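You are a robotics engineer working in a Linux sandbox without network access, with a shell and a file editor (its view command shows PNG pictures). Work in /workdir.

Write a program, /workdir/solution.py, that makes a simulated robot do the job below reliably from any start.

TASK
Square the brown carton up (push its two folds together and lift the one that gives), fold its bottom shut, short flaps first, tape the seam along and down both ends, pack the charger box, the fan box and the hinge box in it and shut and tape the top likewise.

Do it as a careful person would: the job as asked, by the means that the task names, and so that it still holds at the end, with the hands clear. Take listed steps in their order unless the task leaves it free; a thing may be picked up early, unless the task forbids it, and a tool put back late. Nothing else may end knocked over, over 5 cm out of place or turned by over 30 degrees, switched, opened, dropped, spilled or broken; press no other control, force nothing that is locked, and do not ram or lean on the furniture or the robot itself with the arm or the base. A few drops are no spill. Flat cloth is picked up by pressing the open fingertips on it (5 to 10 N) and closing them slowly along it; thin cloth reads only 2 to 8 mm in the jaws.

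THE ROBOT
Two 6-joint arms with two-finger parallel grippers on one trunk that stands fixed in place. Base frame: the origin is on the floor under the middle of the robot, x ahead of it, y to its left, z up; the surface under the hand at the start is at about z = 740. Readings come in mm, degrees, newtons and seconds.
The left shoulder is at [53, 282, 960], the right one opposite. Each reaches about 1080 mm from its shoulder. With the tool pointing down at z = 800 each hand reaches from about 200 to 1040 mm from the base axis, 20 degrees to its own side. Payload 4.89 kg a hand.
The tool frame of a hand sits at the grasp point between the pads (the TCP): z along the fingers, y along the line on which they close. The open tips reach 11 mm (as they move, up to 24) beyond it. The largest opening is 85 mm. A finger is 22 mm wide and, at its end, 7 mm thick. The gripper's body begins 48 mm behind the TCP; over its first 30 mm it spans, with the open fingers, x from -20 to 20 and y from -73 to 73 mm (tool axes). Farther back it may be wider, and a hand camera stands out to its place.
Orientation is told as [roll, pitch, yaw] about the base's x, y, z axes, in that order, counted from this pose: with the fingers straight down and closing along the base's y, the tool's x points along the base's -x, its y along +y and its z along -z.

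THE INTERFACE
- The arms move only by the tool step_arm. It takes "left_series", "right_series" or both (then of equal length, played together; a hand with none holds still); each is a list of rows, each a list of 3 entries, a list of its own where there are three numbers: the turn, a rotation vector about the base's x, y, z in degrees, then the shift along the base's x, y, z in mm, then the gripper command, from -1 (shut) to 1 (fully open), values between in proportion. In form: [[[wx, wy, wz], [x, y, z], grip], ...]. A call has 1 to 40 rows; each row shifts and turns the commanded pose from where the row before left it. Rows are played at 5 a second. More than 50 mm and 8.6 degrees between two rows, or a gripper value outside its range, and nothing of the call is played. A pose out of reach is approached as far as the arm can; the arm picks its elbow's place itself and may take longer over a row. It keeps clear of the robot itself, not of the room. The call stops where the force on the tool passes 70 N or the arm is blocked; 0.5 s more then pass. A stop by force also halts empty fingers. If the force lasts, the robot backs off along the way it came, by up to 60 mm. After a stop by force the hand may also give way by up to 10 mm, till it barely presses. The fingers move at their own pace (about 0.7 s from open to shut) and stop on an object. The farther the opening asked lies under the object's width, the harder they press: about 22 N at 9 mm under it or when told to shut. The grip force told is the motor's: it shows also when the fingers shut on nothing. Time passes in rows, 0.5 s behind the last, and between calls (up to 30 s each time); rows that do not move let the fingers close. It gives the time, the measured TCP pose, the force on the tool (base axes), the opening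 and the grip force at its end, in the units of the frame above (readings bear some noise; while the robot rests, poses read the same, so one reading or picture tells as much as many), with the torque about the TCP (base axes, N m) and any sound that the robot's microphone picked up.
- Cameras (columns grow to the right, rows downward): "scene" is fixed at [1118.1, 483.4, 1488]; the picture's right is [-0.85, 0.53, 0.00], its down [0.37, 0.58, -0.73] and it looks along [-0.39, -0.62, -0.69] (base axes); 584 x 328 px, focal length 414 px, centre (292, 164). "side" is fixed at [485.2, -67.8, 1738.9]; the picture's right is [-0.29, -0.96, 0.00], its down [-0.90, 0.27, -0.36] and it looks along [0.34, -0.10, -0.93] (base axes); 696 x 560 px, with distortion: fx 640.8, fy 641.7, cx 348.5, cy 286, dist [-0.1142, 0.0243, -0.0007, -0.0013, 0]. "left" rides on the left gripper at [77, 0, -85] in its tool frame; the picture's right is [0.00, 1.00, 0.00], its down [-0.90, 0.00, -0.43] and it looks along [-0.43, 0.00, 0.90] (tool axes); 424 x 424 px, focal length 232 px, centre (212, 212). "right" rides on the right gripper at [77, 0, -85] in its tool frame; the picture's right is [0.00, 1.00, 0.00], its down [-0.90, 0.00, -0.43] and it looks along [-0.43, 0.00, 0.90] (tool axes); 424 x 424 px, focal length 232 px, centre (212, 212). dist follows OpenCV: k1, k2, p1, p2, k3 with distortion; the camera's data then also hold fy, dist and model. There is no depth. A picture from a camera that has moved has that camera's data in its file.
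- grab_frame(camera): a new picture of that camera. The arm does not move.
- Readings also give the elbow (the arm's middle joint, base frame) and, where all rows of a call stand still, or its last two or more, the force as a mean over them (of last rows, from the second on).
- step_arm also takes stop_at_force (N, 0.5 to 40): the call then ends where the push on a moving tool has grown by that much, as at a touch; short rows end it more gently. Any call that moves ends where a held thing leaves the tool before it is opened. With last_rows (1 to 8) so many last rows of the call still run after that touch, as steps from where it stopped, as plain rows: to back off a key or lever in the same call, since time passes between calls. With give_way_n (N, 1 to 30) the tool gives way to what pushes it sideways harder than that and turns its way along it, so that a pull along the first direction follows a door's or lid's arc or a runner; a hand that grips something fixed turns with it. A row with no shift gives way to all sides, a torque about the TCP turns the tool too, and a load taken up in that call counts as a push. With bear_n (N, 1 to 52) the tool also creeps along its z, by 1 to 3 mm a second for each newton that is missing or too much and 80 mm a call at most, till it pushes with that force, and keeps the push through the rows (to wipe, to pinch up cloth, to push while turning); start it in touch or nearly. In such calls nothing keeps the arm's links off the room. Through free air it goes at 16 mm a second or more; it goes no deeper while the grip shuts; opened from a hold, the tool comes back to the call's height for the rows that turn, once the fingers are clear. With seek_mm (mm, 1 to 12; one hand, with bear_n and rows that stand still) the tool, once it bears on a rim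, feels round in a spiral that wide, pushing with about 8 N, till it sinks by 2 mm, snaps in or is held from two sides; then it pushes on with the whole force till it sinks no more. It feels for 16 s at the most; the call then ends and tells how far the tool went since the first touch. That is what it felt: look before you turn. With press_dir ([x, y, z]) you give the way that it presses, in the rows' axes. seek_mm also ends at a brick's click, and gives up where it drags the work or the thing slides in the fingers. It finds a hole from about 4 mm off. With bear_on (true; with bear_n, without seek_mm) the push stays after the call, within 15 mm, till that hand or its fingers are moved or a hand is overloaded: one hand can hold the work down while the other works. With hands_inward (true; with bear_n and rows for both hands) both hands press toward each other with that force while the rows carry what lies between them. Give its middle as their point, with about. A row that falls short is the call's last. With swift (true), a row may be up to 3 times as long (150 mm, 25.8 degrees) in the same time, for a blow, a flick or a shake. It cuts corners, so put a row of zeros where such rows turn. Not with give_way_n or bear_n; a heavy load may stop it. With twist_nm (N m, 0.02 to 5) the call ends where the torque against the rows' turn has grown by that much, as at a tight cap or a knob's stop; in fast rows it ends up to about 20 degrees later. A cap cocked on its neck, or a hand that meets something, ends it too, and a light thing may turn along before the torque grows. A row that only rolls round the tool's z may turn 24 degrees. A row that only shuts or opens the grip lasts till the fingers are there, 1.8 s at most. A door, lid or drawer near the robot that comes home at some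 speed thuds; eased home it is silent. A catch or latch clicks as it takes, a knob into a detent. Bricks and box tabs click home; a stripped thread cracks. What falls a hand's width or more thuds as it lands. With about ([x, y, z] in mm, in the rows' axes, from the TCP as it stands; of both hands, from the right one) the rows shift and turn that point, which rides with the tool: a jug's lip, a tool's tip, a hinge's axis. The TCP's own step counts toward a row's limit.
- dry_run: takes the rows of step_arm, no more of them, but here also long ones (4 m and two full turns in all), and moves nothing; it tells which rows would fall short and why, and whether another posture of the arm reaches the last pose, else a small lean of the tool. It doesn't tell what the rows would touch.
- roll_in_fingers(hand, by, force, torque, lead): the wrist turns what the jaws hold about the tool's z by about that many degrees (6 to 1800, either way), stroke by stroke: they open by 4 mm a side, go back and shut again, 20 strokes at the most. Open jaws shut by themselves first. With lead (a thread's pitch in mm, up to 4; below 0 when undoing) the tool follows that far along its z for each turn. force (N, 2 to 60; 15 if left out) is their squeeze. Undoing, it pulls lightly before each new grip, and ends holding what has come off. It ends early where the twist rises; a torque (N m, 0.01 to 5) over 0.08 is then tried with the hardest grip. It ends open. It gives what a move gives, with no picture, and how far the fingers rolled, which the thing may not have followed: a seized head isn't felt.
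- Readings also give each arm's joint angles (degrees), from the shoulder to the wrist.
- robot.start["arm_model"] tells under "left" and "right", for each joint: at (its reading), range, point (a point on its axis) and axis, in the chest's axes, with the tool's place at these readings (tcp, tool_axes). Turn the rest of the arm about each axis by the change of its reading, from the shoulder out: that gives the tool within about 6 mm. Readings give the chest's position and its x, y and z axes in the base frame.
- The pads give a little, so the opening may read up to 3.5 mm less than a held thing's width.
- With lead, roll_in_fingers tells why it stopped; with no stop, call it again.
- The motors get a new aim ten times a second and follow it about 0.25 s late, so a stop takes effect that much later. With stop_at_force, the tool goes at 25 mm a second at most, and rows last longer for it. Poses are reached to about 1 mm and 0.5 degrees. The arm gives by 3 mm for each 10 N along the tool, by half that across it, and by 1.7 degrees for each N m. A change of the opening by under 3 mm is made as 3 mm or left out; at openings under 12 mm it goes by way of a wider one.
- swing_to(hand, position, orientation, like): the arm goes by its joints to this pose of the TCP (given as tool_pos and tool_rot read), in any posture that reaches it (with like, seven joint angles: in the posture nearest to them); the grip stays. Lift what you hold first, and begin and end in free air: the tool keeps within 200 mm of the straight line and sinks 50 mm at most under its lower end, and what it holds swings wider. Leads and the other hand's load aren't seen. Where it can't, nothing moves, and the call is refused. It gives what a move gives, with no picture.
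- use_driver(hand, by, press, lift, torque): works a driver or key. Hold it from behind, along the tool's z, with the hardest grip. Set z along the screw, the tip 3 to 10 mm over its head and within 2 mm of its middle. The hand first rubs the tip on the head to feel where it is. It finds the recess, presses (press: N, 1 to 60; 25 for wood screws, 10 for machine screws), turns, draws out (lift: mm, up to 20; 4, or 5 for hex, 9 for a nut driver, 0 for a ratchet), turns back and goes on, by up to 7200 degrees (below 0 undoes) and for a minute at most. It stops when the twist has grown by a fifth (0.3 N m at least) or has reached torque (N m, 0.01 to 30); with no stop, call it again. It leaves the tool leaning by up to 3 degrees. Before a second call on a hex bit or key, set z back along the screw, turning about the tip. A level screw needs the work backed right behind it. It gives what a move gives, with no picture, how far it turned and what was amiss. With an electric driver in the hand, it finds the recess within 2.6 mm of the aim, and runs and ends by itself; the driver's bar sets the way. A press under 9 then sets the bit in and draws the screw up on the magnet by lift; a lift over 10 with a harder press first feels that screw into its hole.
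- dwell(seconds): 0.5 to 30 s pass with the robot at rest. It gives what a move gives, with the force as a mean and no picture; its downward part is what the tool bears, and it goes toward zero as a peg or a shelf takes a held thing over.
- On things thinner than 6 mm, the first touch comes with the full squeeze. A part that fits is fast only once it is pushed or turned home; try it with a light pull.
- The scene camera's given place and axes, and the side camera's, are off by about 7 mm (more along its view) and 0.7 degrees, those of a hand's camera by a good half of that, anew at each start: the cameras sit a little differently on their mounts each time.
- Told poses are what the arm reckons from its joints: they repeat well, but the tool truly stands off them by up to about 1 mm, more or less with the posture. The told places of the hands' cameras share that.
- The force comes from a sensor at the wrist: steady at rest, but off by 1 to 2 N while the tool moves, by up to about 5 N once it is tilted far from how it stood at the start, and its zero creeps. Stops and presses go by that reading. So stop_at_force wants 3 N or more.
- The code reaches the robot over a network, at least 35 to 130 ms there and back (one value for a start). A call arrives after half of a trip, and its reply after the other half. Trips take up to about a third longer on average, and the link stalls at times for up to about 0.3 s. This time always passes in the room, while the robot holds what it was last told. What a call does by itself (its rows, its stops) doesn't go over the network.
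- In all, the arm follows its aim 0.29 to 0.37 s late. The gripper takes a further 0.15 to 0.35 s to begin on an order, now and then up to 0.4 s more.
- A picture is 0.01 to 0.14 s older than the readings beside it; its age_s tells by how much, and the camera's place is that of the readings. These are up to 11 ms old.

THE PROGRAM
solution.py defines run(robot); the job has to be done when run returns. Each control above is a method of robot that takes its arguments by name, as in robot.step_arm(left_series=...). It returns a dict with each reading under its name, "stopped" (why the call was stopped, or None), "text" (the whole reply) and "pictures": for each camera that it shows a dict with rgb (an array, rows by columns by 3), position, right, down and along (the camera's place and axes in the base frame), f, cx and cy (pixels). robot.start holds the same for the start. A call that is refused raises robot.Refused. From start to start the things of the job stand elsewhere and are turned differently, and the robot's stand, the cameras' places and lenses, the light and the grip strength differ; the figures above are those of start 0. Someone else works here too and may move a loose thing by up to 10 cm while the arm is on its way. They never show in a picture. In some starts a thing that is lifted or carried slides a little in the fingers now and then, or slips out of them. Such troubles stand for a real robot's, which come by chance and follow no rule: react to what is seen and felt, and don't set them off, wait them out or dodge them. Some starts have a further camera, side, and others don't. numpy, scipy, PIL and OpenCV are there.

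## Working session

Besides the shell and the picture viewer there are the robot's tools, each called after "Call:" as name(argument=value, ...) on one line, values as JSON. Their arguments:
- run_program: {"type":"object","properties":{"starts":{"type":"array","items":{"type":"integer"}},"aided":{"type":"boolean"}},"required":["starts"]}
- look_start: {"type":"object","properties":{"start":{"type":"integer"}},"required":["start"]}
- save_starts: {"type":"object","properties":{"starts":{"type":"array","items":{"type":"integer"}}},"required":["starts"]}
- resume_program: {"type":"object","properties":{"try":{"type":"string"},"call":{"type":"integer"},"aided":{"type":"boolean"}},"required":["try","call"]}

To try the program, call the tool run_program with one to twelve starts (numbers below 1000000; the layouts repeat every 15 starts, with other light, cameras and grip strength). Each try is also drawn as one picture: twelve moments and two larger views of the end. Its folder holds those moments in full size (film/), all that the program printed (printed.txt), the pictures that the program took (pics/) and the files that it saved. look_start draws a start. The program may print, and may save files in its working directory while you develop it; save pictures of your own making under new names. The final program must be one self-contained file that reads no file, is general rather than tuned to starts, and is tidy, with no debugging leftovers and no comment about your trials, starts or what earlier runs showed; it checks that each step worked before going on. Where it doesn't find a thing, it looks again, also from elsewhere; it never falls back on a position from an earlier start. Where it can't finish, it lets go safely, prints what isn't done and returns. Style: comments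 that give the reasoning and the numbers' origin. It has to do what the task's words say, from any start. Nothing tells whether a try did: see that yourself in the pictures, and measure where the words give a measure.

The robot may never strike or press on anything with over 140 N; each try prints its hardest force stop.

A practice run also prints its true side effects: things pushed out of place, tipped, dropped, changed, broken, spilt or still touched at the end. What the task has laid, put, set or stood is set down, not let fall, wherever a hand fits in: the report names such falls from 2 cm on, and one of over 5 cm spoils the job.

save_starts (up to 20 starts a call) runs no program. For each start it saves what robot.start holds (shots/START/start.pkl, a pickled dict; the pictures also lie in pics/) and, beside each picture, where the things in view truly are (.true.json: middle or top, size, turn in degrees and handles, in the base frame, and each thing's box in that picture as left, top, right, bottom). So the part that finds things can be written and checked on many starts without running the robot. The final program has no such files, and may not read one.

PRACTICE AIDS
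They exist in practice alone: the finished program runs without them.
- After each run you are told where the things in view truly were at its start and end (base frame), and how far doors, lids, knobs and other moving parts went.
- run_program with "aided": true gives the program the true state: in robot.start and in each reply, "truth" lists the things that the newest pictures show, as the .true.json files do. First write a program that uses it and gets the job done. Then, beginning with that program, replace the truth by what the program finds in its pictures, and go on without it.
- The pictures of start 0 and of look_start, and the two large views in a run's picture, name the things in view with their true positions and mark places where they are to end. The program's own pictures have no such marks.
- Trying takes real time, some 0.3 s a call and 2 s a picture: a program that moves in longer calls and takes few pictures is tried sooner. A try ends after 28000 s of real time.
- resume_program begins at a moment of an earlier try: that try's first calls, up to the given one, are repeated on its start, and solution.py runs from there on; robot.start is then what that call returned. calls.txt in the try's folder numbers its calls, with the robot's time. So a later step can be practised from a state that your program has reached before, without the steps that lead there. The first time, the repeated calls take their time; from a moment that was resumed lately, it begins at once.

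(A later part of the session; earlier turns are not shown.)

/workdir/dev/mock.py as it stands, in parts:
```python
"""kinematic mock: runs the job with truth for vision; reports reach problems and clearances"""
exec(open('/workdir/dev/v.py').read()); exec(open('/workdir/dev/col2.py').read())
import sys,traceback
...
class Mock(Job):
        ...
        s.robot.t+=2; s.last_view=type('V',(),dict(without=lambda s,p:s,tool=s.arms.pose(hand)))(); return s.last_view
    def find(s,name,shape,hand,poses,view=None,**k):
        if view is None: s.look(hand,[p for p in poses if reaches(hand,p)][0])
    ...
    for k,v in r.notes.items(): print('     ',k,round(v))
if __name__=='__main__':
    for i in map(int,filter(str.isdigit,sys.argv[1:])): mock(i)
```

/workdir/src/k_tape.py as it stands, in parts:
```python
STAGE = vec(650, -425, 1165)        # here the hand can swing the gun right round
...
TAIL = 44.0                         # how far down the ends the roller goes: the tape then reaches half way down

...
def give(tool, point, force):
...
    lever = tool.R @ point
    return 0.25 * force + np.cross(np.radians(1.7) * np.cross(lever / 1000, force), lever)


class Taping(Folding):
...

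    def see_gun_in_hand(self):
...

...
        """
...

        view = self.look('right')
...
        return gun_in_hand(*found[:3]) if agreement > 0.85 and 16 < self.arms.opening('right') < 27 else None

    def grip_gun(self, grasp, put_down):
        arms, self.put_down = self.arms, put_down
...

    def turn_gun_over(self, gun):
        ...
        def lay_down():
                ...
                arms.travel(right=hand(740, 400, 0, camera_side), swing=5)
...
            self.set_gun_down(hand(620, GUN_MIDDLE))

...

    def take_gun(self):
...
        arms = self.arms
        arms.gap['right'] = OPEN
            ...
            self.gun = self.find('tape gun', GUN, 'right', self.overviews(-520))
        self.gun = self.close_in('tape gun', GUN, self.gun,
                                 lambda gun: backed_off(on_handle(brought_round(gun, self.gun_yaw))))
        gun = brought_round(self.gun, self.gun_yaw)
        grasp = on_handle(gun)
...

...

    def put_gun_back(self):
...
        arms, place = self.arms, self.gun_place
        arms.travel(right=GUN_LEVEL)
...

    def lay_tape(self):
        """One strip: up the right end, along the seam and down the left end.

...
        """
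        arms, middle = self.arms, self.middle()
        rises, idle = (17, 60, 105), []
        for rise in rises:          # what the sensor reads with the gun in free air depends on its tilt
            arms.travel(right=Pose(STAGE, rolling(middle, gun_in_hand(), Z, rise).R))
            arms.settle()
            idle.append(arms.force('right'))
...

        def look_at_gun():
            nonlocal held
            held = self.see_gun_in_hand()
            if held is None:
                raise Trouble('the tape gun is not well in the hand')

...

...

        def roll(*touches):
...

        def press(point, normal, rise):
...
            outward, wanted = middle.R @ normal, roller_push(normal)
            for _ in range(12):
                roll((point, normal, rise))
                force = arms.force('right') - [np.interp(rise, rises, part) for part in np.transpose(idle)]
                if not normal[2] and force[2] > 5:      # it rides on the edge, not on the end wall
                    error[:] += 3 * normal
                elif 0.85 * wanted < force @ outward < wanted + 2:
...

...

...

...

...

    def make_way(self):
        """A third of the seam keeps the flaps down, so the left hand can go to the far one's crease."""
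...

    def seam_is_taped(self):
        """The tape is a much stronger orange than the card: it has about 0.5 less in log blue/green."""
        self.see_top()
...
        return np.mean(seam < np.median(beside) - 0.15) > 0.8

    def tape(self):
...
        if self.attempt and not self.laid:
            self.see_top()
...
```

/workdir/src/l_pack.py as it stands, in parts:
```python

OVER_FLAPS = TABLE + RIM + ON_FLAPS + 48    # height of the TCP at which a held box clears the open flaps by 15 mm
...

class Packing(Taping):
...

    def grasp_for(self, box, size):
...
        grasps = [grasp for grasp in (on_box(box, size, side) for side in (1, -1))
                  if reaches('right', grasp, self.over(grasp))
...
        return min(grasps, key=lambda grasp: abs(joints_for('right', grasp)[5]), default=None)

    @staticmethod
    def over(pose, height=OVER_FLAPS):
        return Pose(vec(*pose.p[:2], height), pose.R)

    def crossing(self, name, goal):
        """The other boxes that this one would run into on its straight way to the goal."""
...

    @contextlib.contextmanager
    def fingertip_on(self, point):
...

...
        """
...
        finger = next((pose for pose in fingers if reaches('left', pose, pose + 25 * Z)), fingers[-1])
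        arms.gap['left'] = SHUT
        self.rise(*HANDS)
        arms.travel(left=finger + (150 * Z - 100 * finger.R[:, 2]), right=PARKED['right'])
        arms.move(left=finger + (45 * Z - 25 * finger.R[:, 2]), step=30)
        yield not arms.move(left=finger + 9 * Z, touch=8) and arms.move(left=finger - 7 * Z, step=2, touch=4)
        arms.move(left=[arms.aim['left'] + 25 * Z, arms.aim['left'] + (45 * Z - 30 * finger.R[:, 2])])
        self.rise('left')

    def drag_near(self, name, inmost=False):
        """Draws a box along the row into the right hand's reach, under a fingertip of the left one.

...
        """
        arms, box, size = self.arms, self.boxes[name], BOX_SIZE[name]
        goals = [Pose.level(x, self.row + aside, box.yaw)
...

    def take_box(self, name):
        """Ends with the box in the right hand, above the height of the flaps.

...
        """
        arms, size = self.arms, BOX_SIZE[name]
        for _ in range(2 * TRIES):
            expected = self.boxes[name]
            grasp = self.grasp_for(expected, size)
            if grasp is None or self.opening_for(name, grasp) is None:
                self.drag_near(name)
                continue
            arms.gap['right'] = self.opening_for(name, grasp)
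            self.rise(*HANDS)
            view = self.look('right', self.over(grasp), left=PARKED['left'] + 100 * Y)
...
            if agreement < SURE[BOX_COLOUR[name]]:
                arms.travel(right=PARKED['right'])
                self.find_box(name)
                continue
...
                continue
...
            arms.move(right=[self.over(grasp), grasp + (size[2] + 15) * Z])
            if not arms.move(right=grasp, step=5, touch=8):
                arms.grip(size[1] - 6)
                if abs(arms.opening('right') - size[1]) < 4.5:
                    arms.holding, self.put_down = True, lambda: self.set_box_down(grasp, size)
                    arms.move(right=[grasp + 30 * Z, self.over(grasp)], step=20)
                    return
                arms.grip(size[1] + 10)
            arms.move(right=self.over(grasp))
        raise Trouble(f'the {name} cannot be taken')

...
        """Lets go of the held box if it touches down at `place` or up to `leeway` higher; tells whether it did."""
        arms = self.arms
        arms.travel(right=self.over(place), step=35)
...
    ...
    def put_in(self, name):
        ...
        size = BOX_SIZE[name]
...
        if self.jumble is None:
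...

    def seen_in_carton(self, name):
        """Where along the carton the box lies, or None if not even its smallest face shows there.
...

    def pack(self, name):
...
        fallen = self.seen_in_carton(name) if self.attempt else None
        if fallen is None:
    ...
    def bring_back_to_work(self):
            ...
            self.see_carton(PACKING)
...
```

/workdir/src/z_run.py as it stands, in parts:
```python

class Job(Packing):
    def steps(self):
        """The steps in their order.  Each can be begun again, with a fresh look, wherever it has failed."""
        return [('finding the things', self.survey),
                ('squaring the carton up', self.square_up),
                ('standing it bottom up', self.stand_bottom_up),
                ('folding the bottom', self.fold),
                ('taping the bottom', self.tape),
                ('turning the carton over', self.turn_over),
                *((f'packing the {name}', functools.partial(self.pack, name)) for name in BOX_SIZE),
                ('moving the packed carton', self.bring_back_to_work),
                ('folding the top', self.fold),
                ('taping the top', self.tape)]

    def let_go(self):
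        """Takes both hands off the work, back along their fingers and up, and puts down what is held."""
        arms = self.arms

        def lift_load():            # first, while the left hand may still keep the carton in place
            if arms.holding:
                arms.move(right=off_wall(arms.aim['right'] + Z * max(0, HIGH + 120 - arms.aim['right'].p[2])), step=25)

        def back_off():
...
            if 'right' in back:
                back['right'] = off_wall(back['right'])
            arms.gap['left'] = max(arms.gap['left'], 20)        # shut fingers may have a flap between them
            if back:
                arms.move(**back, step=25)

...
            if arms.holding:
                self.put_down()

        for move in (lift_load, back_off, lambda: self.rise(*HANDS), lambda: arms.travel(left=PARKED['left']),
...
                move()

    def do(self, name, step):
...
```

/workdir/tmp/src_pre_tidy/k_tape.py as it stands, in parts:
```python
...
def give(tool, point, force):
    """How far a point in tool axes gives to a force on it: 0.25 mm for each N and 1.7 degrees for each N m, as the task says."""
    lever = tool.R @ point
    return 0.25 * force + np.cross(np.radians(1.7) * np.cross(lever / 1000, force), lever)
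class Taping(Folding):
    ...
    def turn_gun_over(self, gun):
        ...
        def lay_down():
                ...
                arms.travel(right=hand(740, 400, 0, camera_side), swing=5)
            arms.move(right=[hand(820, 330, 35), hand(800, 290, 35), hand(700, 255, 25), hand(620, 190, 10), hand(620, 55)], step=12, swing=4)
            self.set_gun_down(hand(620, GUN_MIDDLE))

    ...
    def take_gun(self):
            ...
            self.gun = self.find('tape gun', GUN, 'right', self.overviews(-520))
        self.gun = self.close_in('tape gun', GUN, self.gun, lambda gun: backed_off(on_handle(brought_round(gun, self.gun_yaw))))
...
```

```bash
cd /workdir; cat > /tmp/ed3.py <<'EOF'
import sys; sys.path.insert(0,'/workdir/dev')
from sub import sub, between
f='src/k_tape.py'
sub(f,'''GUN_LEVEL = Pose(STAGE, turn(Z, 10) @ gun_in_hand().R.T)
''','''GUN_LEVEL = Pose(STAGE, turn(Z, 10) @ gun_in_hand().R.T)     # there, with the gun on its side as it lay
''')
sub(f,'''    """How far a point in tool axes gives to a force on it: 0.25 mm for each N and 1.7 degrees for each N m, as the task says."""
''','''    """How far a point in tool axes gives to a force on it; from the task, 0.25 mm a N and 1.7 degrees a N m."""
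''')
between(f,'    def see_gun_in_hand','    def grip_gun','''    def see_gun_in_hand(self):
        """The gun's frame in the tool's, from the outline of its hub; None unless the handle is square in the pads.

        The gun sinks between them till its handle meets the palm, and may slide.  The handle is 22 thick.
        """
        def hub(k):                 # the last argument takes up the camera's error in aim
            return [(view.tool @ gun_in_hand(*k[:3])).at(HUB + k[3] * Y)]

        view = self.look('right')
        found, agreement = view.fit(view.likenesses('red')[0], hub, (44, 35, 2, 0), (2, 3, 2, 2))
        return gun_in_hand(*found[:3]) if agreement > 0.85 and 16 < self.arms.opening('right') < 27 else None

''')
sub(f,'''            arms.move(right=[hand(820, 330, 35), hand(800, 290, 35), hand(700, 255, 25), hand(620, 190, 10), hand(620, 55)], step=12, swing=4)
''','''            course = ((820, 330, 35), (800, 290, 35), (700, 255, 25), (620, 190, 10), (620, 55))
            arms.move(right=[hand(*point) for point in course], step=12, swing=4)
''')
sub(f,'''    def take_gun(self):
''','''    def take_gun(self):
        """Ends with the gun at the stage.  After a trouble it is first sought afresh, since it may have fallen."""
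''')
sub(f,'''        self.gun = self.close_in('tape gun', GUN, self.gun, lambda gun: backed_off(on_handle(brought_round(gun, self.gun_yaw))))
''','''        self.gun = self.close_in('tape gun', GUN, self.gun,
                                 lambda gun: backed_off(on_handle(brought_round(gun, self.gun_yaw))))
''')
sub(f,'''    def put_gun_back(self):
''','''    def put_gun_back(self):
        """Lays the gun where it was first taken from, and sees that it is well within the task's 5 cm of that."""
''')
between(f,'    def lay_tape','    def make_way','''    def lay_tape(self):
        """One strip: up the right end, along the seam and down the left end.

        Tells whether the tape was heard to unroll on both ends.  The gun is too long, and too loose in the pads,
        for bear_n; so the roller goes from station to station, and at each one its push is read and put right.
        The handle comes down from 105 to 17 degrees on the way, which keeps the roll and the blade off the card.
        """
        arms, middle = self.arms, self.middle()
        rises, idle = (17, 60, 105), []
        for rise in rises:          # what the sensor reads with the gun in free air depends on its tilt
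            arms.travel(right=Pose(STAGE, rolling(middle, gun_in_hand(), Z, rise).R))
            arms.settle()
            idle.append(arms.force('right'))
        held, pulled = gun_in_hand(), []
        error = 6 * X               # where the card is felt less where it was seen; it starts clear of the right end

        def look_at_gun():
            nonlocal held
            held = self.see_gun_in_hand()
            if held is None:
                raise Trouble('the tape gun is not well in the hand')

        def free(along, height, rise, across=0):
            return rolling(middle, held, vec(along, across, RIM + height), rise)

        def pressing(point, normal, rise):
            pose = rolling(middle, held, point + ROLLER_RADIUS * normal + error, rise)
            return pose - give(pose, held.at(ROLLER), middle.R @ normal * roller_push(normal))

        def roll(*touches):
            arms.move(right=[pressing(*touch) for touch in touches], step=8, swing=4, still=3)

        def press(point, normal, rise):
            """Rolls on to a point of the card, and corrects `error` till the roller presses as it should."""
            outward, wanted = middle.R @ normal, roller_push(normal)
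            for _ in range(12):
                roll((point, normal, rise))
                force = arms.force('right') - [np.interp(rise, rises, part) for part in np.transpose(idle)]
                if not normal[2] and force[2] > 5:      # it rides on the edge, not on the end wall
                    error[:] += 3 * normal
                elif 0.85 * wanted < force @ outward < wanted + 2:
                    return
                else:
                    softness = give(arms.aim['right'], held.at(ROLLER), outward) @ outward
                    error[:] += normal * np.clip((force @ outward - wanted) * softness, -4, 4)
            raise Trouble('the roller does not find the carton')

        def along_seam(*stations):
            """The gun may have slid in the fingers on the way, so at the last station it is looked at again."""
            for along, rise in stations:
                press(vec(along, 0, RIM), Z, rise)
            look_at_gun()
            press(vec(along, 0, RIM), Z, rise)

        def round_edge(side, *stations):
            roll(*[(vec(side * HALF_LONG, 0, RIM), tilted(side * X, Z, angle), rise) for angle, rise in stations])

        def along_end(side, depths, rise):
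            press(vec(side * HALF_LONG, 0, RIM - depths[0]), side * X, rise)
            arms.heard = ''
            for depth in depths[1:]:
                press(vec(side * HALF_LONG, 0, RIM - depth), side * X, rise)
            pulled.append('rip' in arms.heard)

        arms.travel(right=free(HALF_LONG + 32, 70, 105))
        look_at_gun()
        arms.move(right=[free(HALF_LONG + 28, height, 105) for height in (50, -TAIL)], step=25)
        along_end(1, (TAIL, 28, 10), 105)
        round_edge(1, (0, 105), (30, 105), (60, 100), (90, 92))
        along_seam((103, 88), (80, 85), (55, 85))
        self.make_way()
        along_seam((55, 85), (10, 85), (-40, 70), (-100, 40))
        error[0] -= 9               # the left end is not felt yet, so the roller goes wide round its edge
        round_edge(-1, (90, 33), (60, 27), (30, 21), (0, 17))
        along_end(-1, (9, 26, TAIL), 17)
        # Drawn off by 80 mm, the strip parts at the blade.
        arms.move(right=[free(-150, -TAIL, 25), free(-220, -30, 60)], step=15, swing=6)
        clear = free(-200, 60, 75, across=-130)
        arms.move(right=[clear, Pose(STAGE, clear.R)], step=35)
        return all(pulled)

''')
between(f,'    def seam_is_taped','        if self.attempt and not self.laid','''    def seam_is_taped(self):
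        """The tape is a much stronger orange than the card: it has about 0.5 less in log blue/green."""
        self.see_top()
        view, top = self.last_view, self.middle() + RIM * Z
        lines = [top.at([(along, across, 0) for along in range(-100, 101, 10)]) for across in (0, 50)]
        seam, beside = (view.sample(view.chroma[..., 1], view.pixels(line)) for line in lines)
        return np.mean(seam < np.median(beside) - 0.15) > 0.8

    def tape(self):
        """Begins with the left hand on the flaps, and ends with the gun back and a look at the seam."""
''')

f='src/l_pack.py'
sub(f,'''clears the open flaps by 15 mm
''','''clears the open flaps by 15 mm
SLID = 22.0                         # a box may have slid down so far between the pads, and then touches down early
HAND_PLAN = vec((100, 18, 0), (100, -18, 0), (-60, 0, 0), (20, 74, 0), (20, -74, 0), (-20, 74, 0), (-20, -74, 0))
''')
sub(f,'''HAND_PLAN = vec(''','''# The points of the upright hand that stand out farthest: its camera, its wrist and its knuckles.
HAND_PLAN = vec(''')
between(f,'    def grasp_for','    def take_box','''    def grasp_for(self, box, size):
        """The right hand on a box, clear of the carton and with the least roll; None if there is no such grasp."""
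        grasps = [grasp for grasp in (on_box(box, size, side) for side in (1, -1))
                  if reaches('right', grasp, self.over(grasp))
                  and clearance(grasp.at(HAND_PLAN), self.carton, *CARTON_PLAN) > 8]
        return min(grasps, key=lambda grasp: abs(joints_for('right', grasp)[5]), default=None)

    @staticmethod
    def over(pose, height=OVER_FLAPS):
        return Pose(vec(*pose.p[:2], height), pose.R)

    def crossing(self, name, goal):
        """The other boxes that this one would run into on its straight way to the goal."""
        way = [Pose(point, self.boxes[name].R) for point in np.linspace(self.boxes[name].p, goal.p, 20)[2:]]
        return [other for other, points in zip(self.boxes, self.box_outlines())
                if other != name and min(clearance(points, pose, *box_plan(name)) for pose in way) < 4]

    @contextlib.contextmanager
    def fingertip_on(self, point):
        """Sets a fingertip of the left hand on a box's top, tells whether it touches, and lifts it off afterwards.

        At the limit of its reach it takes a point up to 16 mm nearer.
        """
        arms, away = self.arms, unit((point - SHOULDER * (1, -1, 1)) * (1, 1, 0))
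        fingers = [dragging(point - back * away) for back in (0, 8, 16)]
        finger = next((pose for pose in fingers if reaches('left', pose, pose + 25 * Z)), fingers[-1])
        arms.gap['left'] = SHUT
        self.rise(*HANDS)
        arms.travel(left=finger + (150 * Z - 100 * finger.R[:, 2]), right=PARKED['right'])
        arms.move(left=finger + (45 * Z - 25 * finger.R[:, 2]), step=30)
        yield not arms.move(left=finger + 9 * Z, touch=8) and arms.move(left=finger - 7 * Z, step=2, touch=4)
        arms.move(left=[arms.aim['left'] + 25 * Z, arms.aim['left'] + (45 * Z - 30 * finger.R[:, 2])])
        self.rise('left')

    def drag_near(self, name, inmost=False):
        """Draws a box along the row into the right hand's reach, under a fingertip of the left one.

        The goal allows for a box that lags by 25 mm.  One that is in the way is first drawn `inmost`, to the front.
        """
        arms, box, size = self.arms, self.boxes[name], BOX_SIZE[name]
        goals = [Pose.level(x, self.row + aside, box.yaw)
                 for aside in (-15, 5, -35) for x in np.arange(820, self.edge + 65, -10)]
        goals = [goal for goal in goals if self.grasp_for(goal, size) and self.grasp_for(goal + vec(20, 15, 0), size)]
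        if not goals:
            raise Trouble(f'there is no place to take the {name} from')
        goal = min(goals, key=lambda goal: (len(self.crossing(name, goal)), goal.p[0] if inmost else -goal.p[0]))
        in_the_way = self.crossing(name, goal)
        if in_the_way and not inmost:
            return self.drag_near(in_the_way[0], inmost=True)
        with self.fingertip_on(box.at((0, 0, size[2]))) as touches:
            if touches:
                arms.shift(left=goal.p - box.p - Z, step=10, bear_n=5, press_dir=[0, 0, -1])
        self.find_box(name)

    def lay_flat(self, name):
        """A box that has fallen on a narrow face is tipped over by a fingertip, to the side that has more room."""
        self.rise(*HANDS)
        view = self.look('left', self.overviews(20)[0], right=PARKED['right'])
        sizes = [BOX_SIZE[name][list(order)] for order in ((0, 1, 2), (0, 2, 1), (1, 2, 0))]
        fits = [(*search_bench(view, box_shape(name, size)), size) for size in sizes]
        box, agreement, size = max(fits, key=lambda fit: fit[1])
        if size is sizes[0] or agreement < SURE[BOX_COLOUR[name]]:
            return
        points = np.vstack([*self.box_outlines(name), outline_points(self.carton, *CARTON_PLAN),
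                            np.linspace((self.edge, -300, TABLE), (self.edge, 200, TABLE), 50)])
        box = max((box, Pose(box.p, box.R @ turn(Z, 180))),
                  key=lambda box: clearance(points, box, (-size[0] / 2, 20), (size[0] / 2, 20 + size[2])))
        edge, lever = box.at((0, size[1] / 2, 0)), box.R @ vec(0, -size[1] / 3, size[2])
        with self.fingertip_on(edge + lever) as touches:
            if touches:             # from 33 degrees on, each of the boxes falls by itself
                arc = [turn(box.R[:, 0], -angle) @ lever - lever - Z for angle in range(0, 49, 8)]
                self.arms.move(left=[self.arms.aim['left'] + shift for shift in arc], step=4)

    def opening_for(self, name, grasp):
        """As wide as the other boxes leave room for, up to 13 mm a side; None under 5 mm."""
        for gap in BOX_SIZE[name][1] + vec(26, 18, 10):
            fingers = (-11, -gap / 2 - 9), (11, gap / 2 + 9)
            if all(clearance(points, grasp, *fingers) > 2 for points in self.box_outlines(name)):
                return gap
        return None

''')
between(f,'    def take_box','    def seen_in_carton','''    def take_box(self, name):
        """Ends with the box in the right hand, above the height of the flaps.

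        A last look from right above makes sure that the box is still there.  The fingers close to only 6 mm under
        its width, which spares the light card, and must then read that width within the pads' give.
        """
        arms, size = self.arms, BOX_SIZE[name]
        for _ in range(2 * TRIES):
            expected = self.boxes[name]
            grasp = self.grasp_for(expected, size)
            if grasp is None or self.opening_for(name, grasp) is None:
                self.drag_near(name)
                continue
            arms.gap['right'] = self.opening_for(name, grasp)
            self.rise(*HANDS)
            view = self.look('right', self.over(grasp), left=PARKED['left'] + 100 * Y)
            box, agreement = fit_on_bench(view, box_shape(name, size), expected)
            if agreement < SURE[BOX_COLOUR[name]]:
                arms.travel(right=PARKED['right'])
                self.find_box(name)
                continue
            self.boxes[name] = box
            if np.linalg.norm(box.p - expected.p) > 15 or abs(wrap(box.yaw - expected.yaw)) > 15:
                continue
            grasp = on_box(box, size, np.sign(grasp.R[:, 0] @ box.R[:, 0]))
            arms.move(right=[self.over(grasp), grasp + (size[2] + 15) * Z])
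            if not arms.move(right=grasp, step=5, touch=8):
                arms.grip(size[1] - 6)
                if abs(arms.opening('right') - size[1]) < 4.5:
                    arms.holding, self.put_down = True, lambda: self.set_box_down(grasp, size)
                    arms.move(right=[grasp + 30 * Z, self.over(grasp)], step=20)
                    return
                arms.grip(size[1] + 10)
            arms.move(right=self.over(grasp))
        raise Trouble(f'the {name} cannot be taken')

    def set_box_down(self, place, size, leeway=SLID):
        """Lets go of the held box if it touches down at `place` or up to `leeway` higher; tells whether it did."""
        arms = self.arms
        arms.travel(right=self.over(place), step=35)
        down = (not arms.move(right=place + leeway * Z, step=5, touch=9)
                and arms.move(right=place - 8 * Z, step=2, touch=4))
        if down:
            arms.grip(size[1] + 10)
        arms.move(right=self.over(arms.aim['right']), step=12)
        return down

    def put_in(self, name):
        """Sets the held box on the stack, in the carton as it is seen just then.

        After one has fallen in, it goes on that one or else to an end, at any height that lets the top shut.
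        """
        size = BOX_SIZE[name]
        held = on_box(Pose(np.zeros(3), np.eye(3)), size).local(cuboid(size * (-0.58, -0.58, 0), size * (0.58, 0.58, 1.1)))
        if self.jumble is None:
            spots, leeway = [0] * TRIES, SLID
            level = FLOOR + sum(BOX_SIZE[other][2] for other in BOX_SIZE if other not in self.boxes)
        else:                       # 47 mm is as far toward an end as the hand fits in
            spots, level, leeway = [np.clip(self.jumble, -47, 47), -47, 47], FLOOR, CEILING - FLOOR - size[2] + 4

        def place(along, side):     # 8 mm off the spot, since the camera stands 98 mm out
            return on_box(self.carton + self.carton.R @ vec(along - 8 * side, 0, level), size, side)

        for along in spots:
            sides = [side for side in (1, -1) if side * along < 12 and reaches('right', place(along, side))]
            if not sides:
                continue
            side = min(sides, key=lambda side: abs(joints_for('right', place(along, side))[5]))
            view = self.look('right', self.over(place(0, side), 1120) - 35 * side * self.carton.R[:, 0])
            carton, _, agreement = self.carton_in(view.without(view.tool.at(held)), PACKING)
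            moved, self.carton = np.linalg.norm(carton.p - self.carton.p), carton
            if agreement > SURE['brown'] and moved < 20 and self.set_box_down(place(along, side), size, leeway):
                return
        raise Trouble(f'the {name} does not go in')

''')
sub(f,'''        held = on_box(Pose(np.zeros(3), np.eye(3)), size).local(cuboid(size * (-0.58, -0.58, 0), size * (0.58, 0.58, 1.1)))
''','''        ample = cuboid(size * (-0.58, -0.58, 0), size * (0.58, 0.58, 1.1))      # the box hides part of the carton
        held = on_box(Pose(np.zeros(3), np.eye(3)), size).local(ample)
''')
sub(f,'''    def pack(self, name):
''','''    def pack(self, name):
        """After a trouble the box may have fallen: into the carton, where it stays, or on its side."""
''')
sub(f,'''        self.bring_to_work(8)''','''        self.bring_to_work(8)       # the bench is clear now, so the full carton stays low''')

open('/workdir/src/z_run.py','w').write('''

class Job(Packing):
    def steps(self):
        """The steps in their order.  Each can be begun again, with a fresh look, wherever it has failed."""
        return [('finding the things', self.survey),
                ('squaring the carton up', self.square_up),
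                ('standing it bottom up', self.stand_bottom_up),
                ('folding the bottom', self.fold),
                ('taping the bottom', self.tape),
                ('turning the carton over', self.turn_over),
                *((f'packing the {name}', functools.partial(self.pack, name)) for name in BOX_SIZE),
                ('moving the packed carton', self.bring_back_to_work),
                ('folding the top', self.fold),
                ('taping the top', self.tape)]

    def let_go(self):
        """Takes both hands off the work, back along their fingers and up, and puts down what is held."""
        arms = self.arms

        def lift_load():            # first, while the left hand may still keep the carton in place
            if arms.holding:
                arms.move(right=off_wall(arms.aim['right'] + Z * max(0, HIGH + 120 - arms.aim['right'].p[2])), step=25)

        def back_off():
            back = {hand: aim - 100 * aim.R[:, 2] for hand, aim in arms.aim.items() if aim.p[2] < HIGH - 5}
            if 'right' in back:
                back['right'] = off_wall(back['right'])
            arms.gap['left'] = max(arms.gap['left'], 20)        # shut fingers may have a flap between them
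            if back:
                arms.move(**back, step=25)

        def unload():
            if arms.holding:
                self.put_down()

        for move in (lift_load, back_off, lambda: self.rise(*HANDS), lambda: arms.travel(left=PARKED['left']),
                     unload, lambda: self.rise('right')):
            with contextlib.suppress(Trouble, self.robot.Refused):      # a move that fails does not hold up the rest
                move()

    def do(self, name, step):
        """Runs a step, again if need be; tells whether it has worked."""
        for self.attempt in range(TRIES + 1):
            try:
                step()
                return True
            except Exception as trouble:        # whatever has gone wrong, the hands must come off the work
                print(f'Trouble in {name}: {trouble}.')
                self.let_go()
        return False


def run(robot):
    job = Job(robot)
    steps = job.steps()
    while steps and job.do(*steps[0]):
        del steps[0]
    if steps:
        print('Not done: ' + ', '.join(name for name, _ in steps) + '.')
    else:
        print('The carton is packed, shut and taped.')
''')
EOF
python3 /tmp/ed3.py && python3 dev/build.py --final; awk 'length($0)>120{print FILENAME": "FNR": "length($0)}' src/*.py; sed -n 1,16p dev/mock.py | cut -c1-220; cat dev/v.py | cut -c1-220
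```

```text
built 1862 lines
"""kinematic mock: runs the job with truth for vision; reports reach problems and clearances"""
exec(open('/workdir/dev/v.py').read()); exec(open('/workdir/dev/col2.py').read())
import sys,traceback
LAY=pickle.load(open('/workdir/tmp/layouts.pkl','rb'))
def callers(n=4):
    return '<'.join([f.name for f in traceback.extract_stack()[::-1] if f.filename.startswith('/workdir/src') and f.name not in('move','travel','shift','approach','<dictcomp>','<lambda>','do','clasp_move','look')][:n])
class MockRobot:
    class Refused(Exception): pass
    def __init__(s):
        s.P={'left':Pose(vec(670,256,1038),tool_axes(-Z,-X)),'right':Pose(vec(661,-312,1048),tool_axes(-Z,-X))}; s.g=dict.fromkeys(HANDS,85.); s.notes={}; s.t=0; s.job=None
        s.q={h:joints_for(h,s.P[h]) for h in HANDS}; s.start=s.read()
    def note(s,k,v=0):
        k=k+' '+callers(2); s.notes[k]=min(s.notes.get(k,1e9),v)
    def read(s,stopped=None):
        o=dict(text='heard: rip',stopped=stopped)
        for h in HANDS:
import json,glob,pickle,time
for f in sorted(glob.glob('/workdir/src/*.py')): exec(compile(open(f).read(),f,'exec'))
np.set_printoptions(precision=1,suppress=True,linewidth=200)
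def loadpic(name):
    d=json.load(open(name+'.json')); d['rgb']=cv2.imread(name+'.png')[:,:,::-1].copy(); return d
def toolof(pic):
    ax=np.column_stack([-np.array(pic['down']),pic['right'],pic['along']]); R=Rotation.from_matrix(ax@CAMERA_AXES.T).as_matrix()
    return Pose(vec(*pic['position'])-R@CAMERA_AT,R)
def truth(name):
    d=json.load(open(name+'.true.json'))
    return {t['name']:t for t in d} if isinstance(d,list) else d
def draw(view,pic,parts,sc=2,im=None,col=(0,255,0)):
    if im is None: im=cv2.resize((255*(pic['rgb'][:,:,::-1]/255.)**0.75).astype(np.uint8),None,fx=sc,fy=sc,interpolation=cv2.INTER_CUBIC)
    for p in parts: cv2.polylines(im,[cv2.convexHull(np.round(((view.pixels(p)+0.5)*sc-0.5).clip(-1e4,1e4)*16).astype(np.int32))],True,col,1,cv2.LINE_AA,shift=4)
    return im
def mont(ims,n,out='/workdir/tmp/a.png'):
    ims=list(ims)
    while len(ims)%n: ims.append(np.zeros_like(ims[0]))
    cv2.imwrite(out,np.vstack([np.hstack(ims[i:i+n]) for i in range(0,len(ims),n)]))
_cal={}
def cview(d,n):
    h=n[0]
    if (d,h) not in _cal:
        P=[loadpic(f'{d}/{h}{k}') for k in '01']; _cal[d,h]=(camera_shift(P),View(P[0]).cast)
    pic=loadpic(f'{d}/{n}'); sh,cast=_cal[d,h]; return View(pic,sh,cast),pic
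```

```bash
cd /workdir; mkdir -p src_old; cp tmp/src_pre_tidy/*.py src_old/; sed -i "s#sorted(glob.glob('/workdir/src/\*.py'))#sorted(glob.glob('/workdir/'+__import__('os').environ.get('SRC','src')+'/*.py'))#" dev/v.py
cat > dev/eq.py <<'EOF'
import os,sys
src=open('/workdir/dev/mock.py').read().replace("if __name__=='__main__':","if 0:"); exec(src)
REC=[]
_s=MockRobot.step_arm
def rec(s,**k):
    o=_s(s,**k); REC.append((callers(1),{a:(len(b) if 'series' in a else b) for a,b in k.items()},np.r_[s.P['left'].p,s.P['right'].p,s.P['left'].R.ravel()*100,s.P['right'].R.ravel()*100])); return o
MockRobot.step_arm=rec; MockRobot.check=lambda s:None
for i in (0,1,8,14): mock(i)
V=[]
fs=sorted(glob.glob('/workdir/runs/055_start48/pics/*_right.png')); P=[loadpic(f[:-4]) for f in fs[:2]]; sh=camera_shift(P); cast=View(P[1]).cast; V+=list(sh)
exec(compile(open('/workdir/'+os.environ.get('SRC','src')+'/e_things.py').read(),'e','exec'))
for f in fs[1:3]:
    v=View(loadpic(f[:-4]),sh,cast)
    for s in (FLAT,GUN): p,q=search_bench(v,s); V+=[*p.p,p.yaw,q]
for f in fs[3:8]:
    v=View(loadpic(f[:-4]),sh,cast)
    for st in (TUBE,TUBE.tipped(),Stance(True,(False,True),True),PACKING): p,k,q=fit_carton(v,st,Pose.level(730,-240,-60)); V+=[*p.p,p.yaw,k,q]
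pickle.dump((REC,V),open('/workdir/tmp/eq_'+os.environ.get('SRC','src')+'.pkl','wb'))
EOF
export OMP_NUM_THREADS=1; (SRC=src_old python3 dev/eq.py > tmp/eq_old.txt 2>&1 &); python3 dev/eq.py > tmp/eq_new.txt 2>&1; sleep 8; cut -c1-150 tmp/eq_old.txt tmp/eq_new.txt
python3 - <<'EOF'
import pickle,numpy as np
(A,VA),(B,VB)=[pickle.load(open(f'/workdir/tmp/eq_{s}.pkl','rb')) for s in('src_old','src')]
print(len(A),len(B),'vision diff',np.abs(np.array(VA)-VB).max(),len(VA))
for a,b in zip(A,B):
    if a[1]!=b[1] or np.abs(a[2]-b[2]).max()>0.01: 
        if a[0]!='set_box_down': print(a[0],a[1],b[0],b[1],np.abs(a[2]-b[2]).max())
print(sum(a[1]!=b[1] for a,b in zip(A,B)))
EOF
```

```text
0 t858  733,-239,-80 715,-230,-42 725,-250,-80 715,-230,-42 drag hin [956.  53.]>[670.   19.3] drag fan [1026.    4.]>[800.   -0.7]
1 t823  734,-309,-80 715,-270,-38 725,-320,-80 715,-230,-42 drag hin [996. -64.]>[820. -79.]
8 t849  762,-239,-80 764,-230,-42 754,-250,-80 764,-230,-42 drag fan [862.  31.]>[800.   5.] drag hin [1016.   48.]>[800.   5.]
14 t849  734,-279,-80 716,-250,-38 725,-290,-80 716,-230,-42 drag fan [869. -68.]>[820.  -45.3] drag hin [961.  25.]>[820.  -45.3]
Trouble in squaring the carton up: Mock.find() takes from 5 to 6 positional arguments but 7 were given.
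['do', 'square_up', 'lay_out', 'find_flat']
0 t20  FAILED
Trouble in squaring the carton up: Mock.find() takes from 5 to 6 positional arguments but 7 were given.
['do', 'square_up', 'lay_out', 'find_flat']
1 t21  FAILED
Trouble in squaring the carton up: Mock.find() takes from 5 to 6 positional arguments but 7 were given.
['do', 'square_up', 'lay_out', 'find_flat']
8 t20  FAILED
Trouble in squaring the carton up: Mock.find() takes from 5 to 6 positional arguments but 7 were given.
['do', 'square_up', 'lay_out', 'find_flat']
14 t20  FAILED
1112 28 vision diff 0.0 143
take_between {'left_series': 16, 'right_series': 16} slide_flat {'left_series': 19, 'right_series': 19} 174.9857873957868
take_between {'left_series': 2, 'right_series': 2, 'stop_at_force': 6} slide_flat {'left_series': 2, 'right_series': 2, 'stop_at_force': 12} 174.9857873957868
take_between {'left_series': 8, 'stop_at_force': 4} slide_flat {'left_series': 7, 'right_series': 7, 'bear_n': 6, 'press_dir': [0, 0, -1]} 174.9857873957868
take_between {'right_series': 8, 'stop_at_force': 4} slide_flat {'left_series': 9, 'right_series': 9, 'bear_n': 6, 'press_dir': [0, 0, -1]} 149.67415659585018
take_between {'right_series': 1} slide_flat {'left_series': 2, 'right_series': 2} 149.67415659585018
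take_between {'right_series': 15, 'stop_at_force': 8} rise {'left_series': 5} 283.59378280298574
open_tube {'left_series': 17, 'right_series': 17} lay_out {'left_series': 15, 'right_series': 15} 283.59378280298574
open_tube {'right_series': 11} slide_flat {'left_series': 14, 'right_series': 14} 99.56085900696769
open_tube {'left_series': 8, 'right_series': 8} slide_flat {'left_series': 2, 'right_series': 2, 'stop_at_force': 12} 123.84616295183116
open_tube {'right_series': 10} slide_flat {'left_series': 7, 'right_series': 7, 'bear_n': 6, 'press_dir': [0, 0, -1]} 130.37069948393645
open_tube {'left_series': 4, 'right_series': 4} slide_flat {'left_series': 9, 'right_series': 9, 'bear_n': 6, 'press_dir': [0, 0, -1]} 179.59273054664283
overbend {'left_series': 16} slide_flat {'left_series': 2, 'right_series': 2} 192.7731934417493
overbend {'left_series': 3} rise {'left_series': 5} 258.15334418648797
overbend {'left_series': 1, 'stop_at_force': 12} lay_out {'left_series': 15, 'right_series': 15} 409.92257431948354
overbend {'left_series': 8, 'stop_at_force': 6} slide_flat {'left_series': 14, 'right_series': 14} 163.81457735392246
overbend {'left_series': 1} slide_flat {'left_series': 2, 'right_series': 2, 'stop_at_force': 12} 163.81457735392246
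overbend {'right_series': 24} slide_flat {'left_series': 7, 'right_series': 7, 'bear_n': 6, 'press_dir': [0, 0, -1]} 164.83313366571196
overbend {'right_series': 18, 'stop_at_force': 4} slide_flat {'left_series': 9, 'right_series': 9, 'bear_n': 6, 'press_dir': [0, 0, -1]} 173.29575630903668
overbend {'right_series': 13} slide_flat {'left_series': 2, 'right_series': 2} 110.24276924673546
overbend {'left_series': 3, 'right_series': 3} rise {'left_series': 5} 244.52834418648797
rise {'left_series': 6, 'right_series': 6} lay_out {'left_series': 15, 'right_series': 15} 422.07794675616867
21
```

```bash
cd /workdir; sed -i 's/def find(s,name,shape,hand,poses,view=None,\*\*k):/def find(s,name,shape,hand,poses,view=None,*a,**k):/' dev/mock.py; export OMP_NUM_THREADS=1; python3 dev/eq.py > tmp/eq_new.txt 2>&1; cut -c1-150 tmp/eq_new.txt
python3 - <<'EOF'
import pickle,numpy as np
(A,VA),(B,VB)=[pickle.load(open(f'/workdir/tmp/eq_{s}.pkl','rb')) for s in('src_old','src')]
print(len(A),len(B),'vision diff',np.abs(np.array(VA)-VB).max(),len(VA)); n=0
for a,b in zip(A,B):
    if (a[1]!=b[1] or np.abs(a[2]-b[2]).max()>0.01) and a[0]!='set_box_down':
        n+=1
        if n<8: print(a[0],a[1],b[0],b[1],np.abs(a[2]-b[2]).max())
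print(n,sum(a[1]!=b[1] for a,b in zip(A,B)))
EOF
python3 - <<'EOF'
import ast,re,collections
s=open('/workdir/solution.py').read(); t=ast.parse(s); names=collections.Counter(re.findall(r'\w+',s))
for n in ast.walk(t):
    if isinstance(n,(ast.FunctionDef,ast.ClassDef)) and names[n.name]<2: print('unused',n.name)
    if isinstance(n,ast.Name) and isinstance(n.ctx,ast.Store) and names[n.id]<2: print('unused var',n.id)
    if isinstance(n,(ast.Import,ast.ImportFrom)):
        for a in n.names:
            if names[a.asname or a.name]<2: print('unused import',a.name)
print([l for l in s.split('\n') if re.search(r'\b(trial|run \d|start \d|layout|earlier|debug|TODO)\b',l)])
EOF
```

```text
0 t858  733,-239,-80 715,-230,-42 725,-250,-80 715,-230,-42 drag hin [956.  53.]>[670.   19.3] drag fan [1026.    4.]>[800.   -0.7]
1 t823  734,-309,-80 715,-270,-38 725,-320,-80 715,-230,-42 drag hin [996. -64.]>[820. -79.]
8 t849  762,-239,-80 764,-230,-42 754,-250,-80 764,-230,-42 drag fan [862.  31.]>[800.   5.] drag hin [1016.   48.]>[800.   5.]
14 t849  734,-279,-80 716,-250,-38 725,-290,-80 716,-230,-42 drag fan [869. -68.]>[820.  -45.3] drag hin [961.  25.]>[820.  -45.3]
1112 1112 vision diff 0.0 143
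grip {'right_series': 4} grip {'right_series': 4} 4.0
grip {'right_series': 4} grip {'right_series': 4} 4.0
grip {'right_series': 4} grip {'right_series': 4} 4.0
grip {'right_series': 4} grip {'right_series': 4} 4.0
grip {'right_series': 4} grip {'right_series': 4} 4.0
grip {'right_series': 4} grip {'right_series': 4} 4.0
grip {'right_series': 4} grip {'right_series': 4} 4.0
12 24
unused __add__
unused __sub__
unused __matmul__
[]
```

```bash
cd /workdir; rm -rf src_old; python3 dev/build.py --final; md5sum solution.py; cp solution.py tmp/final_v1.py; rm -rf tmp/src_v1; cp -r src tmp/src_v1
```

```text
built 1862 lines
9e2513a1df861b60eaab8e2c09fcebbd  solution.py
```

Call:
run_program(starts=[51])

```text
start 51: the program ran to its end; ended at 909 s after 396 calls; force stops 0; side effects: none; picture: runs/056_start51/film.png
truly, at the start (base frame, mm): charger box middle [820.0, -4.0, 758.0], turned 86.0 degrees; brown carton inside top [780.0, -207.0, 818.0], turned -116.0 degrees; fan box middle [685.0, -36.0, 752.0], turned 35.0 degrees; hinge box middle [938.0, -6.0, 753.0], turned 77.0 degrees; brown carton back bottom flap middle [673.0, -321.0, 751.0], turned to 0.0 degrees (shut 90.0, open 0.0); brown carton back wall middle [753.0, -361.0, 751.0], turned to 178.0 degrees (shut 90.0, open 0.0); brown carton back top flap middle [832.0, -401.0, 751.0], turned to 0.0 degrees (shut 90.0, open 0.0); red tape gun middle [789.0, -579.0, 769.0], turned 7.0 degrees; green plug middle [836.0, 160.0, 746.0], turned 1.0 degrees; white plug middle [866.0, 184.0, 746.0], turned 1.0 degrees; brown carton front bottom flap middle [740.0, -187.0, 742.0], turned to 0.0 degrees (shut 90.0, open 0.0); red plug middle [894.0, 152.0, 747.0], turned 179.0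 degrees; brown carton left bottom flap middle [759.0, -158.0, 748.0], turned to 0.0 degrees (shut 90.0, open 0.0); brown carton left wall middle [835.0, -196.0, 748.0], turned to 2.0 degrees (shut 90.0, open 0.0); brown carton front top flap middle [899.0, -267.0, 742.0], turned to 0.0 degrees (shut 90.0, open 0.0)
truly, at the end (base frame, mm): brown carton middle [779.0, -166.0, 792.0], turned -42.0 degrees; charger box middle [738.0, -228.0, 765.0], turned -41.0 degrees; brown carton inside top [728.0, -224.0, 748.0], turned -42.0 degrees; fan box middle [737.0, -227.0, 795.0], turned -41.0 degrees; hinge box middle [736.0, -230.0, 820.0], turned -41.0 degrees; brown carton front top flap middle [754.0, -195.0, 843.0], turned to 90.2 degrees (shut 90.0, open 0.0); brown carton back top flap middle [704.0, -254.0, 843.0], turned to 90.2 degrees (shut 90.0, open 0.0); brown carton left top flap middle [674.0, -175.0, 839.0], turned to 89.9 degrees (shut 90.0, open 0.0); brown carton right top flap middle [784.0, -274.0, 839.0], turned to 89.9 degrees (shut 90.0, open 0.0); brown carton back wall middle [679.0, -283.0, 792.0], turned to 90.9 degrees (shut 90.0, open 0.0); brown carton left wall middle [645.0, -150.0, 792.0], turned to 89.1 degrees (shut 90.0, open 0.0); brown carton right wall middle [812.0, -299.0, 792.0], turned to 89.1 degrees (shut 90.0, open 0.0); brown carton front bottom flap middle [754.0, -195.0, 742.0], turned to 90.0 degrees (shut 90.0, open 0.0); brown carton back bottom flap middle [704.0, -254.0, 742.0], turned to 90.0 degrees (shut 90.0, open 0.0); brown carton left bottom flap middle [674.0, -175.0, 745.0], turned to 89.7 degrees (shut 90.0, open 0.0); brown carton right bottom flap middle [784.0, -274.0, 745.0], turned to 89.7 degrees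 (shut 90.0, open 0.0)
truly, parts that move: brown carton back bottom flap turns from 90 (shut) to 0 (open) degrees: 0 at the start, 0 to 90.5 on the way, 90 at the end; brown carton back wall turns from 90 (shut) to 0 (open) degrees: 178 at the start, 45 to 178 on the way, 90.9 at the end; brown carton back top flap turns from 90 (shut) to 0 (open) degrees: 0 at the start, -1 to 90.3 on the way, 90.2 at the end; brown carton front bottom flap turns from 90 (shut) to 0 (open) degrees: 0 at the start, 0 to 90.6 on the way, 90 at the end; brown carton left bottom flap turns from 90 (shut) to 0 (open) degrees: 0 at the start, 0 to 160.4 on the way, 89.7 at the end; brown carton left wall turns from 90 (shut) to 0 (open) degrees: 2 at the start, 2 to 135 on the way, 89.1 at the end; brown carton front top flap turns from 90 (shut) to 0 (open) degrees: 0 at the start, -0.3 to 90.3 on the way, 90.2 at the end; brown carton left top flap turns from 90 (shut) to 0 (open) degrees: 0 at the start, 0 to 93.5 on the way, 89.9 at the end
The carton is packed, shut and taped.
```

View /workdir/runs/056_start51/film.png

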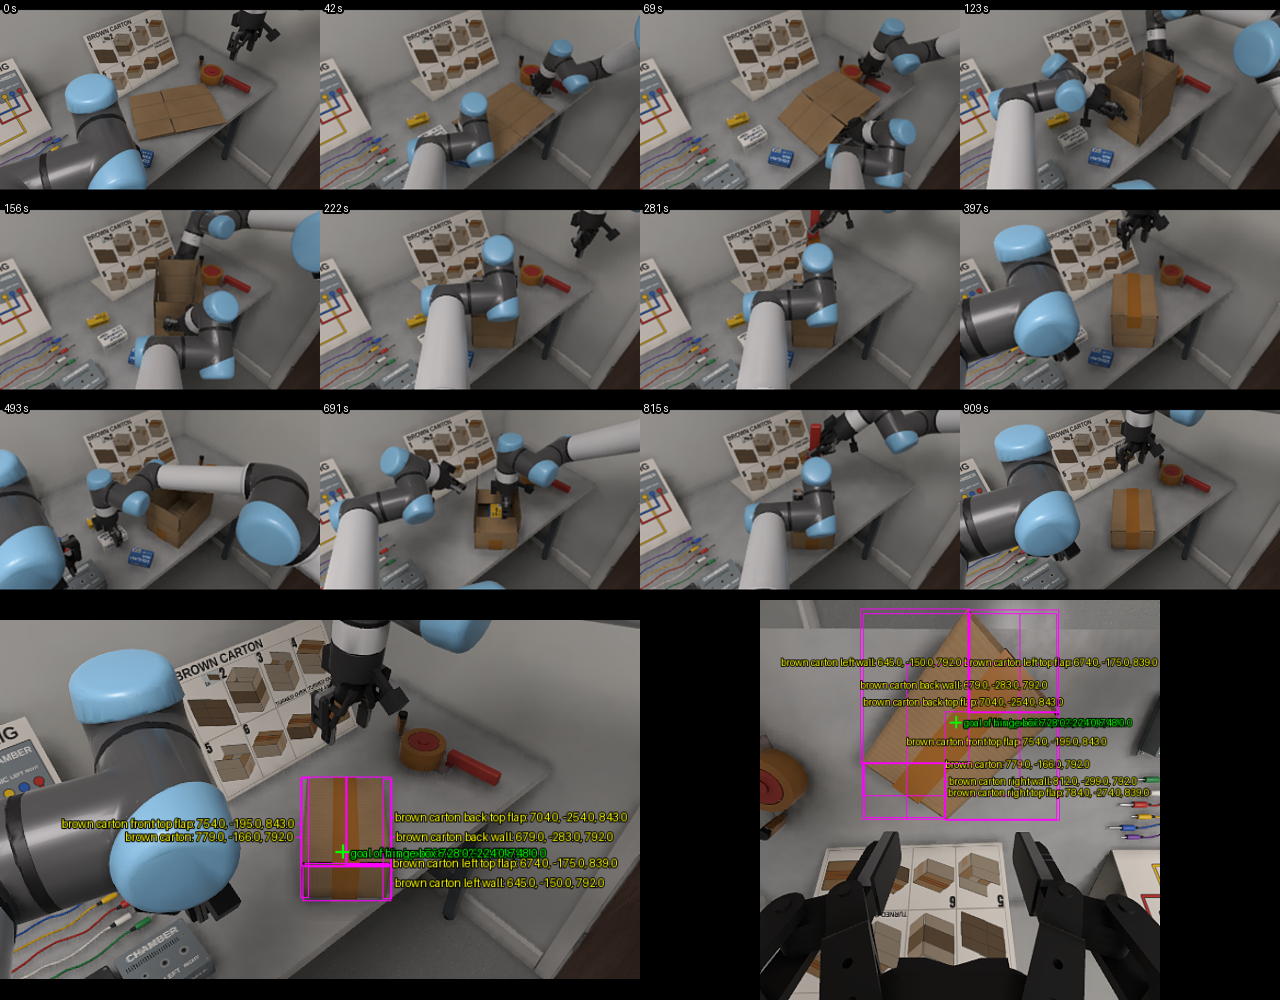

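```bash
cd /workdir; ls runs/056_start51 runs/056_start51/pics | head -30 | tr '\n' ' '; ls runs/056_start51/pics/*.png | wc -l
```

```text
runs/056_start51: calls.txt film film.png pics printed.txt solution.py  runs/056_start51/pics: 000_left.json 000_left.png 000_right.json 000_right.png 000_scene.json 000_scene.png 000_side.json 000_side.png 004_left.json 004_left.png 005_right.json 005_right.png 018_right.json 018_right.png 053_right.json 053_right.png 069_right.json 069_right.png 086_right.json 086_right.png 109_right.json 44
```

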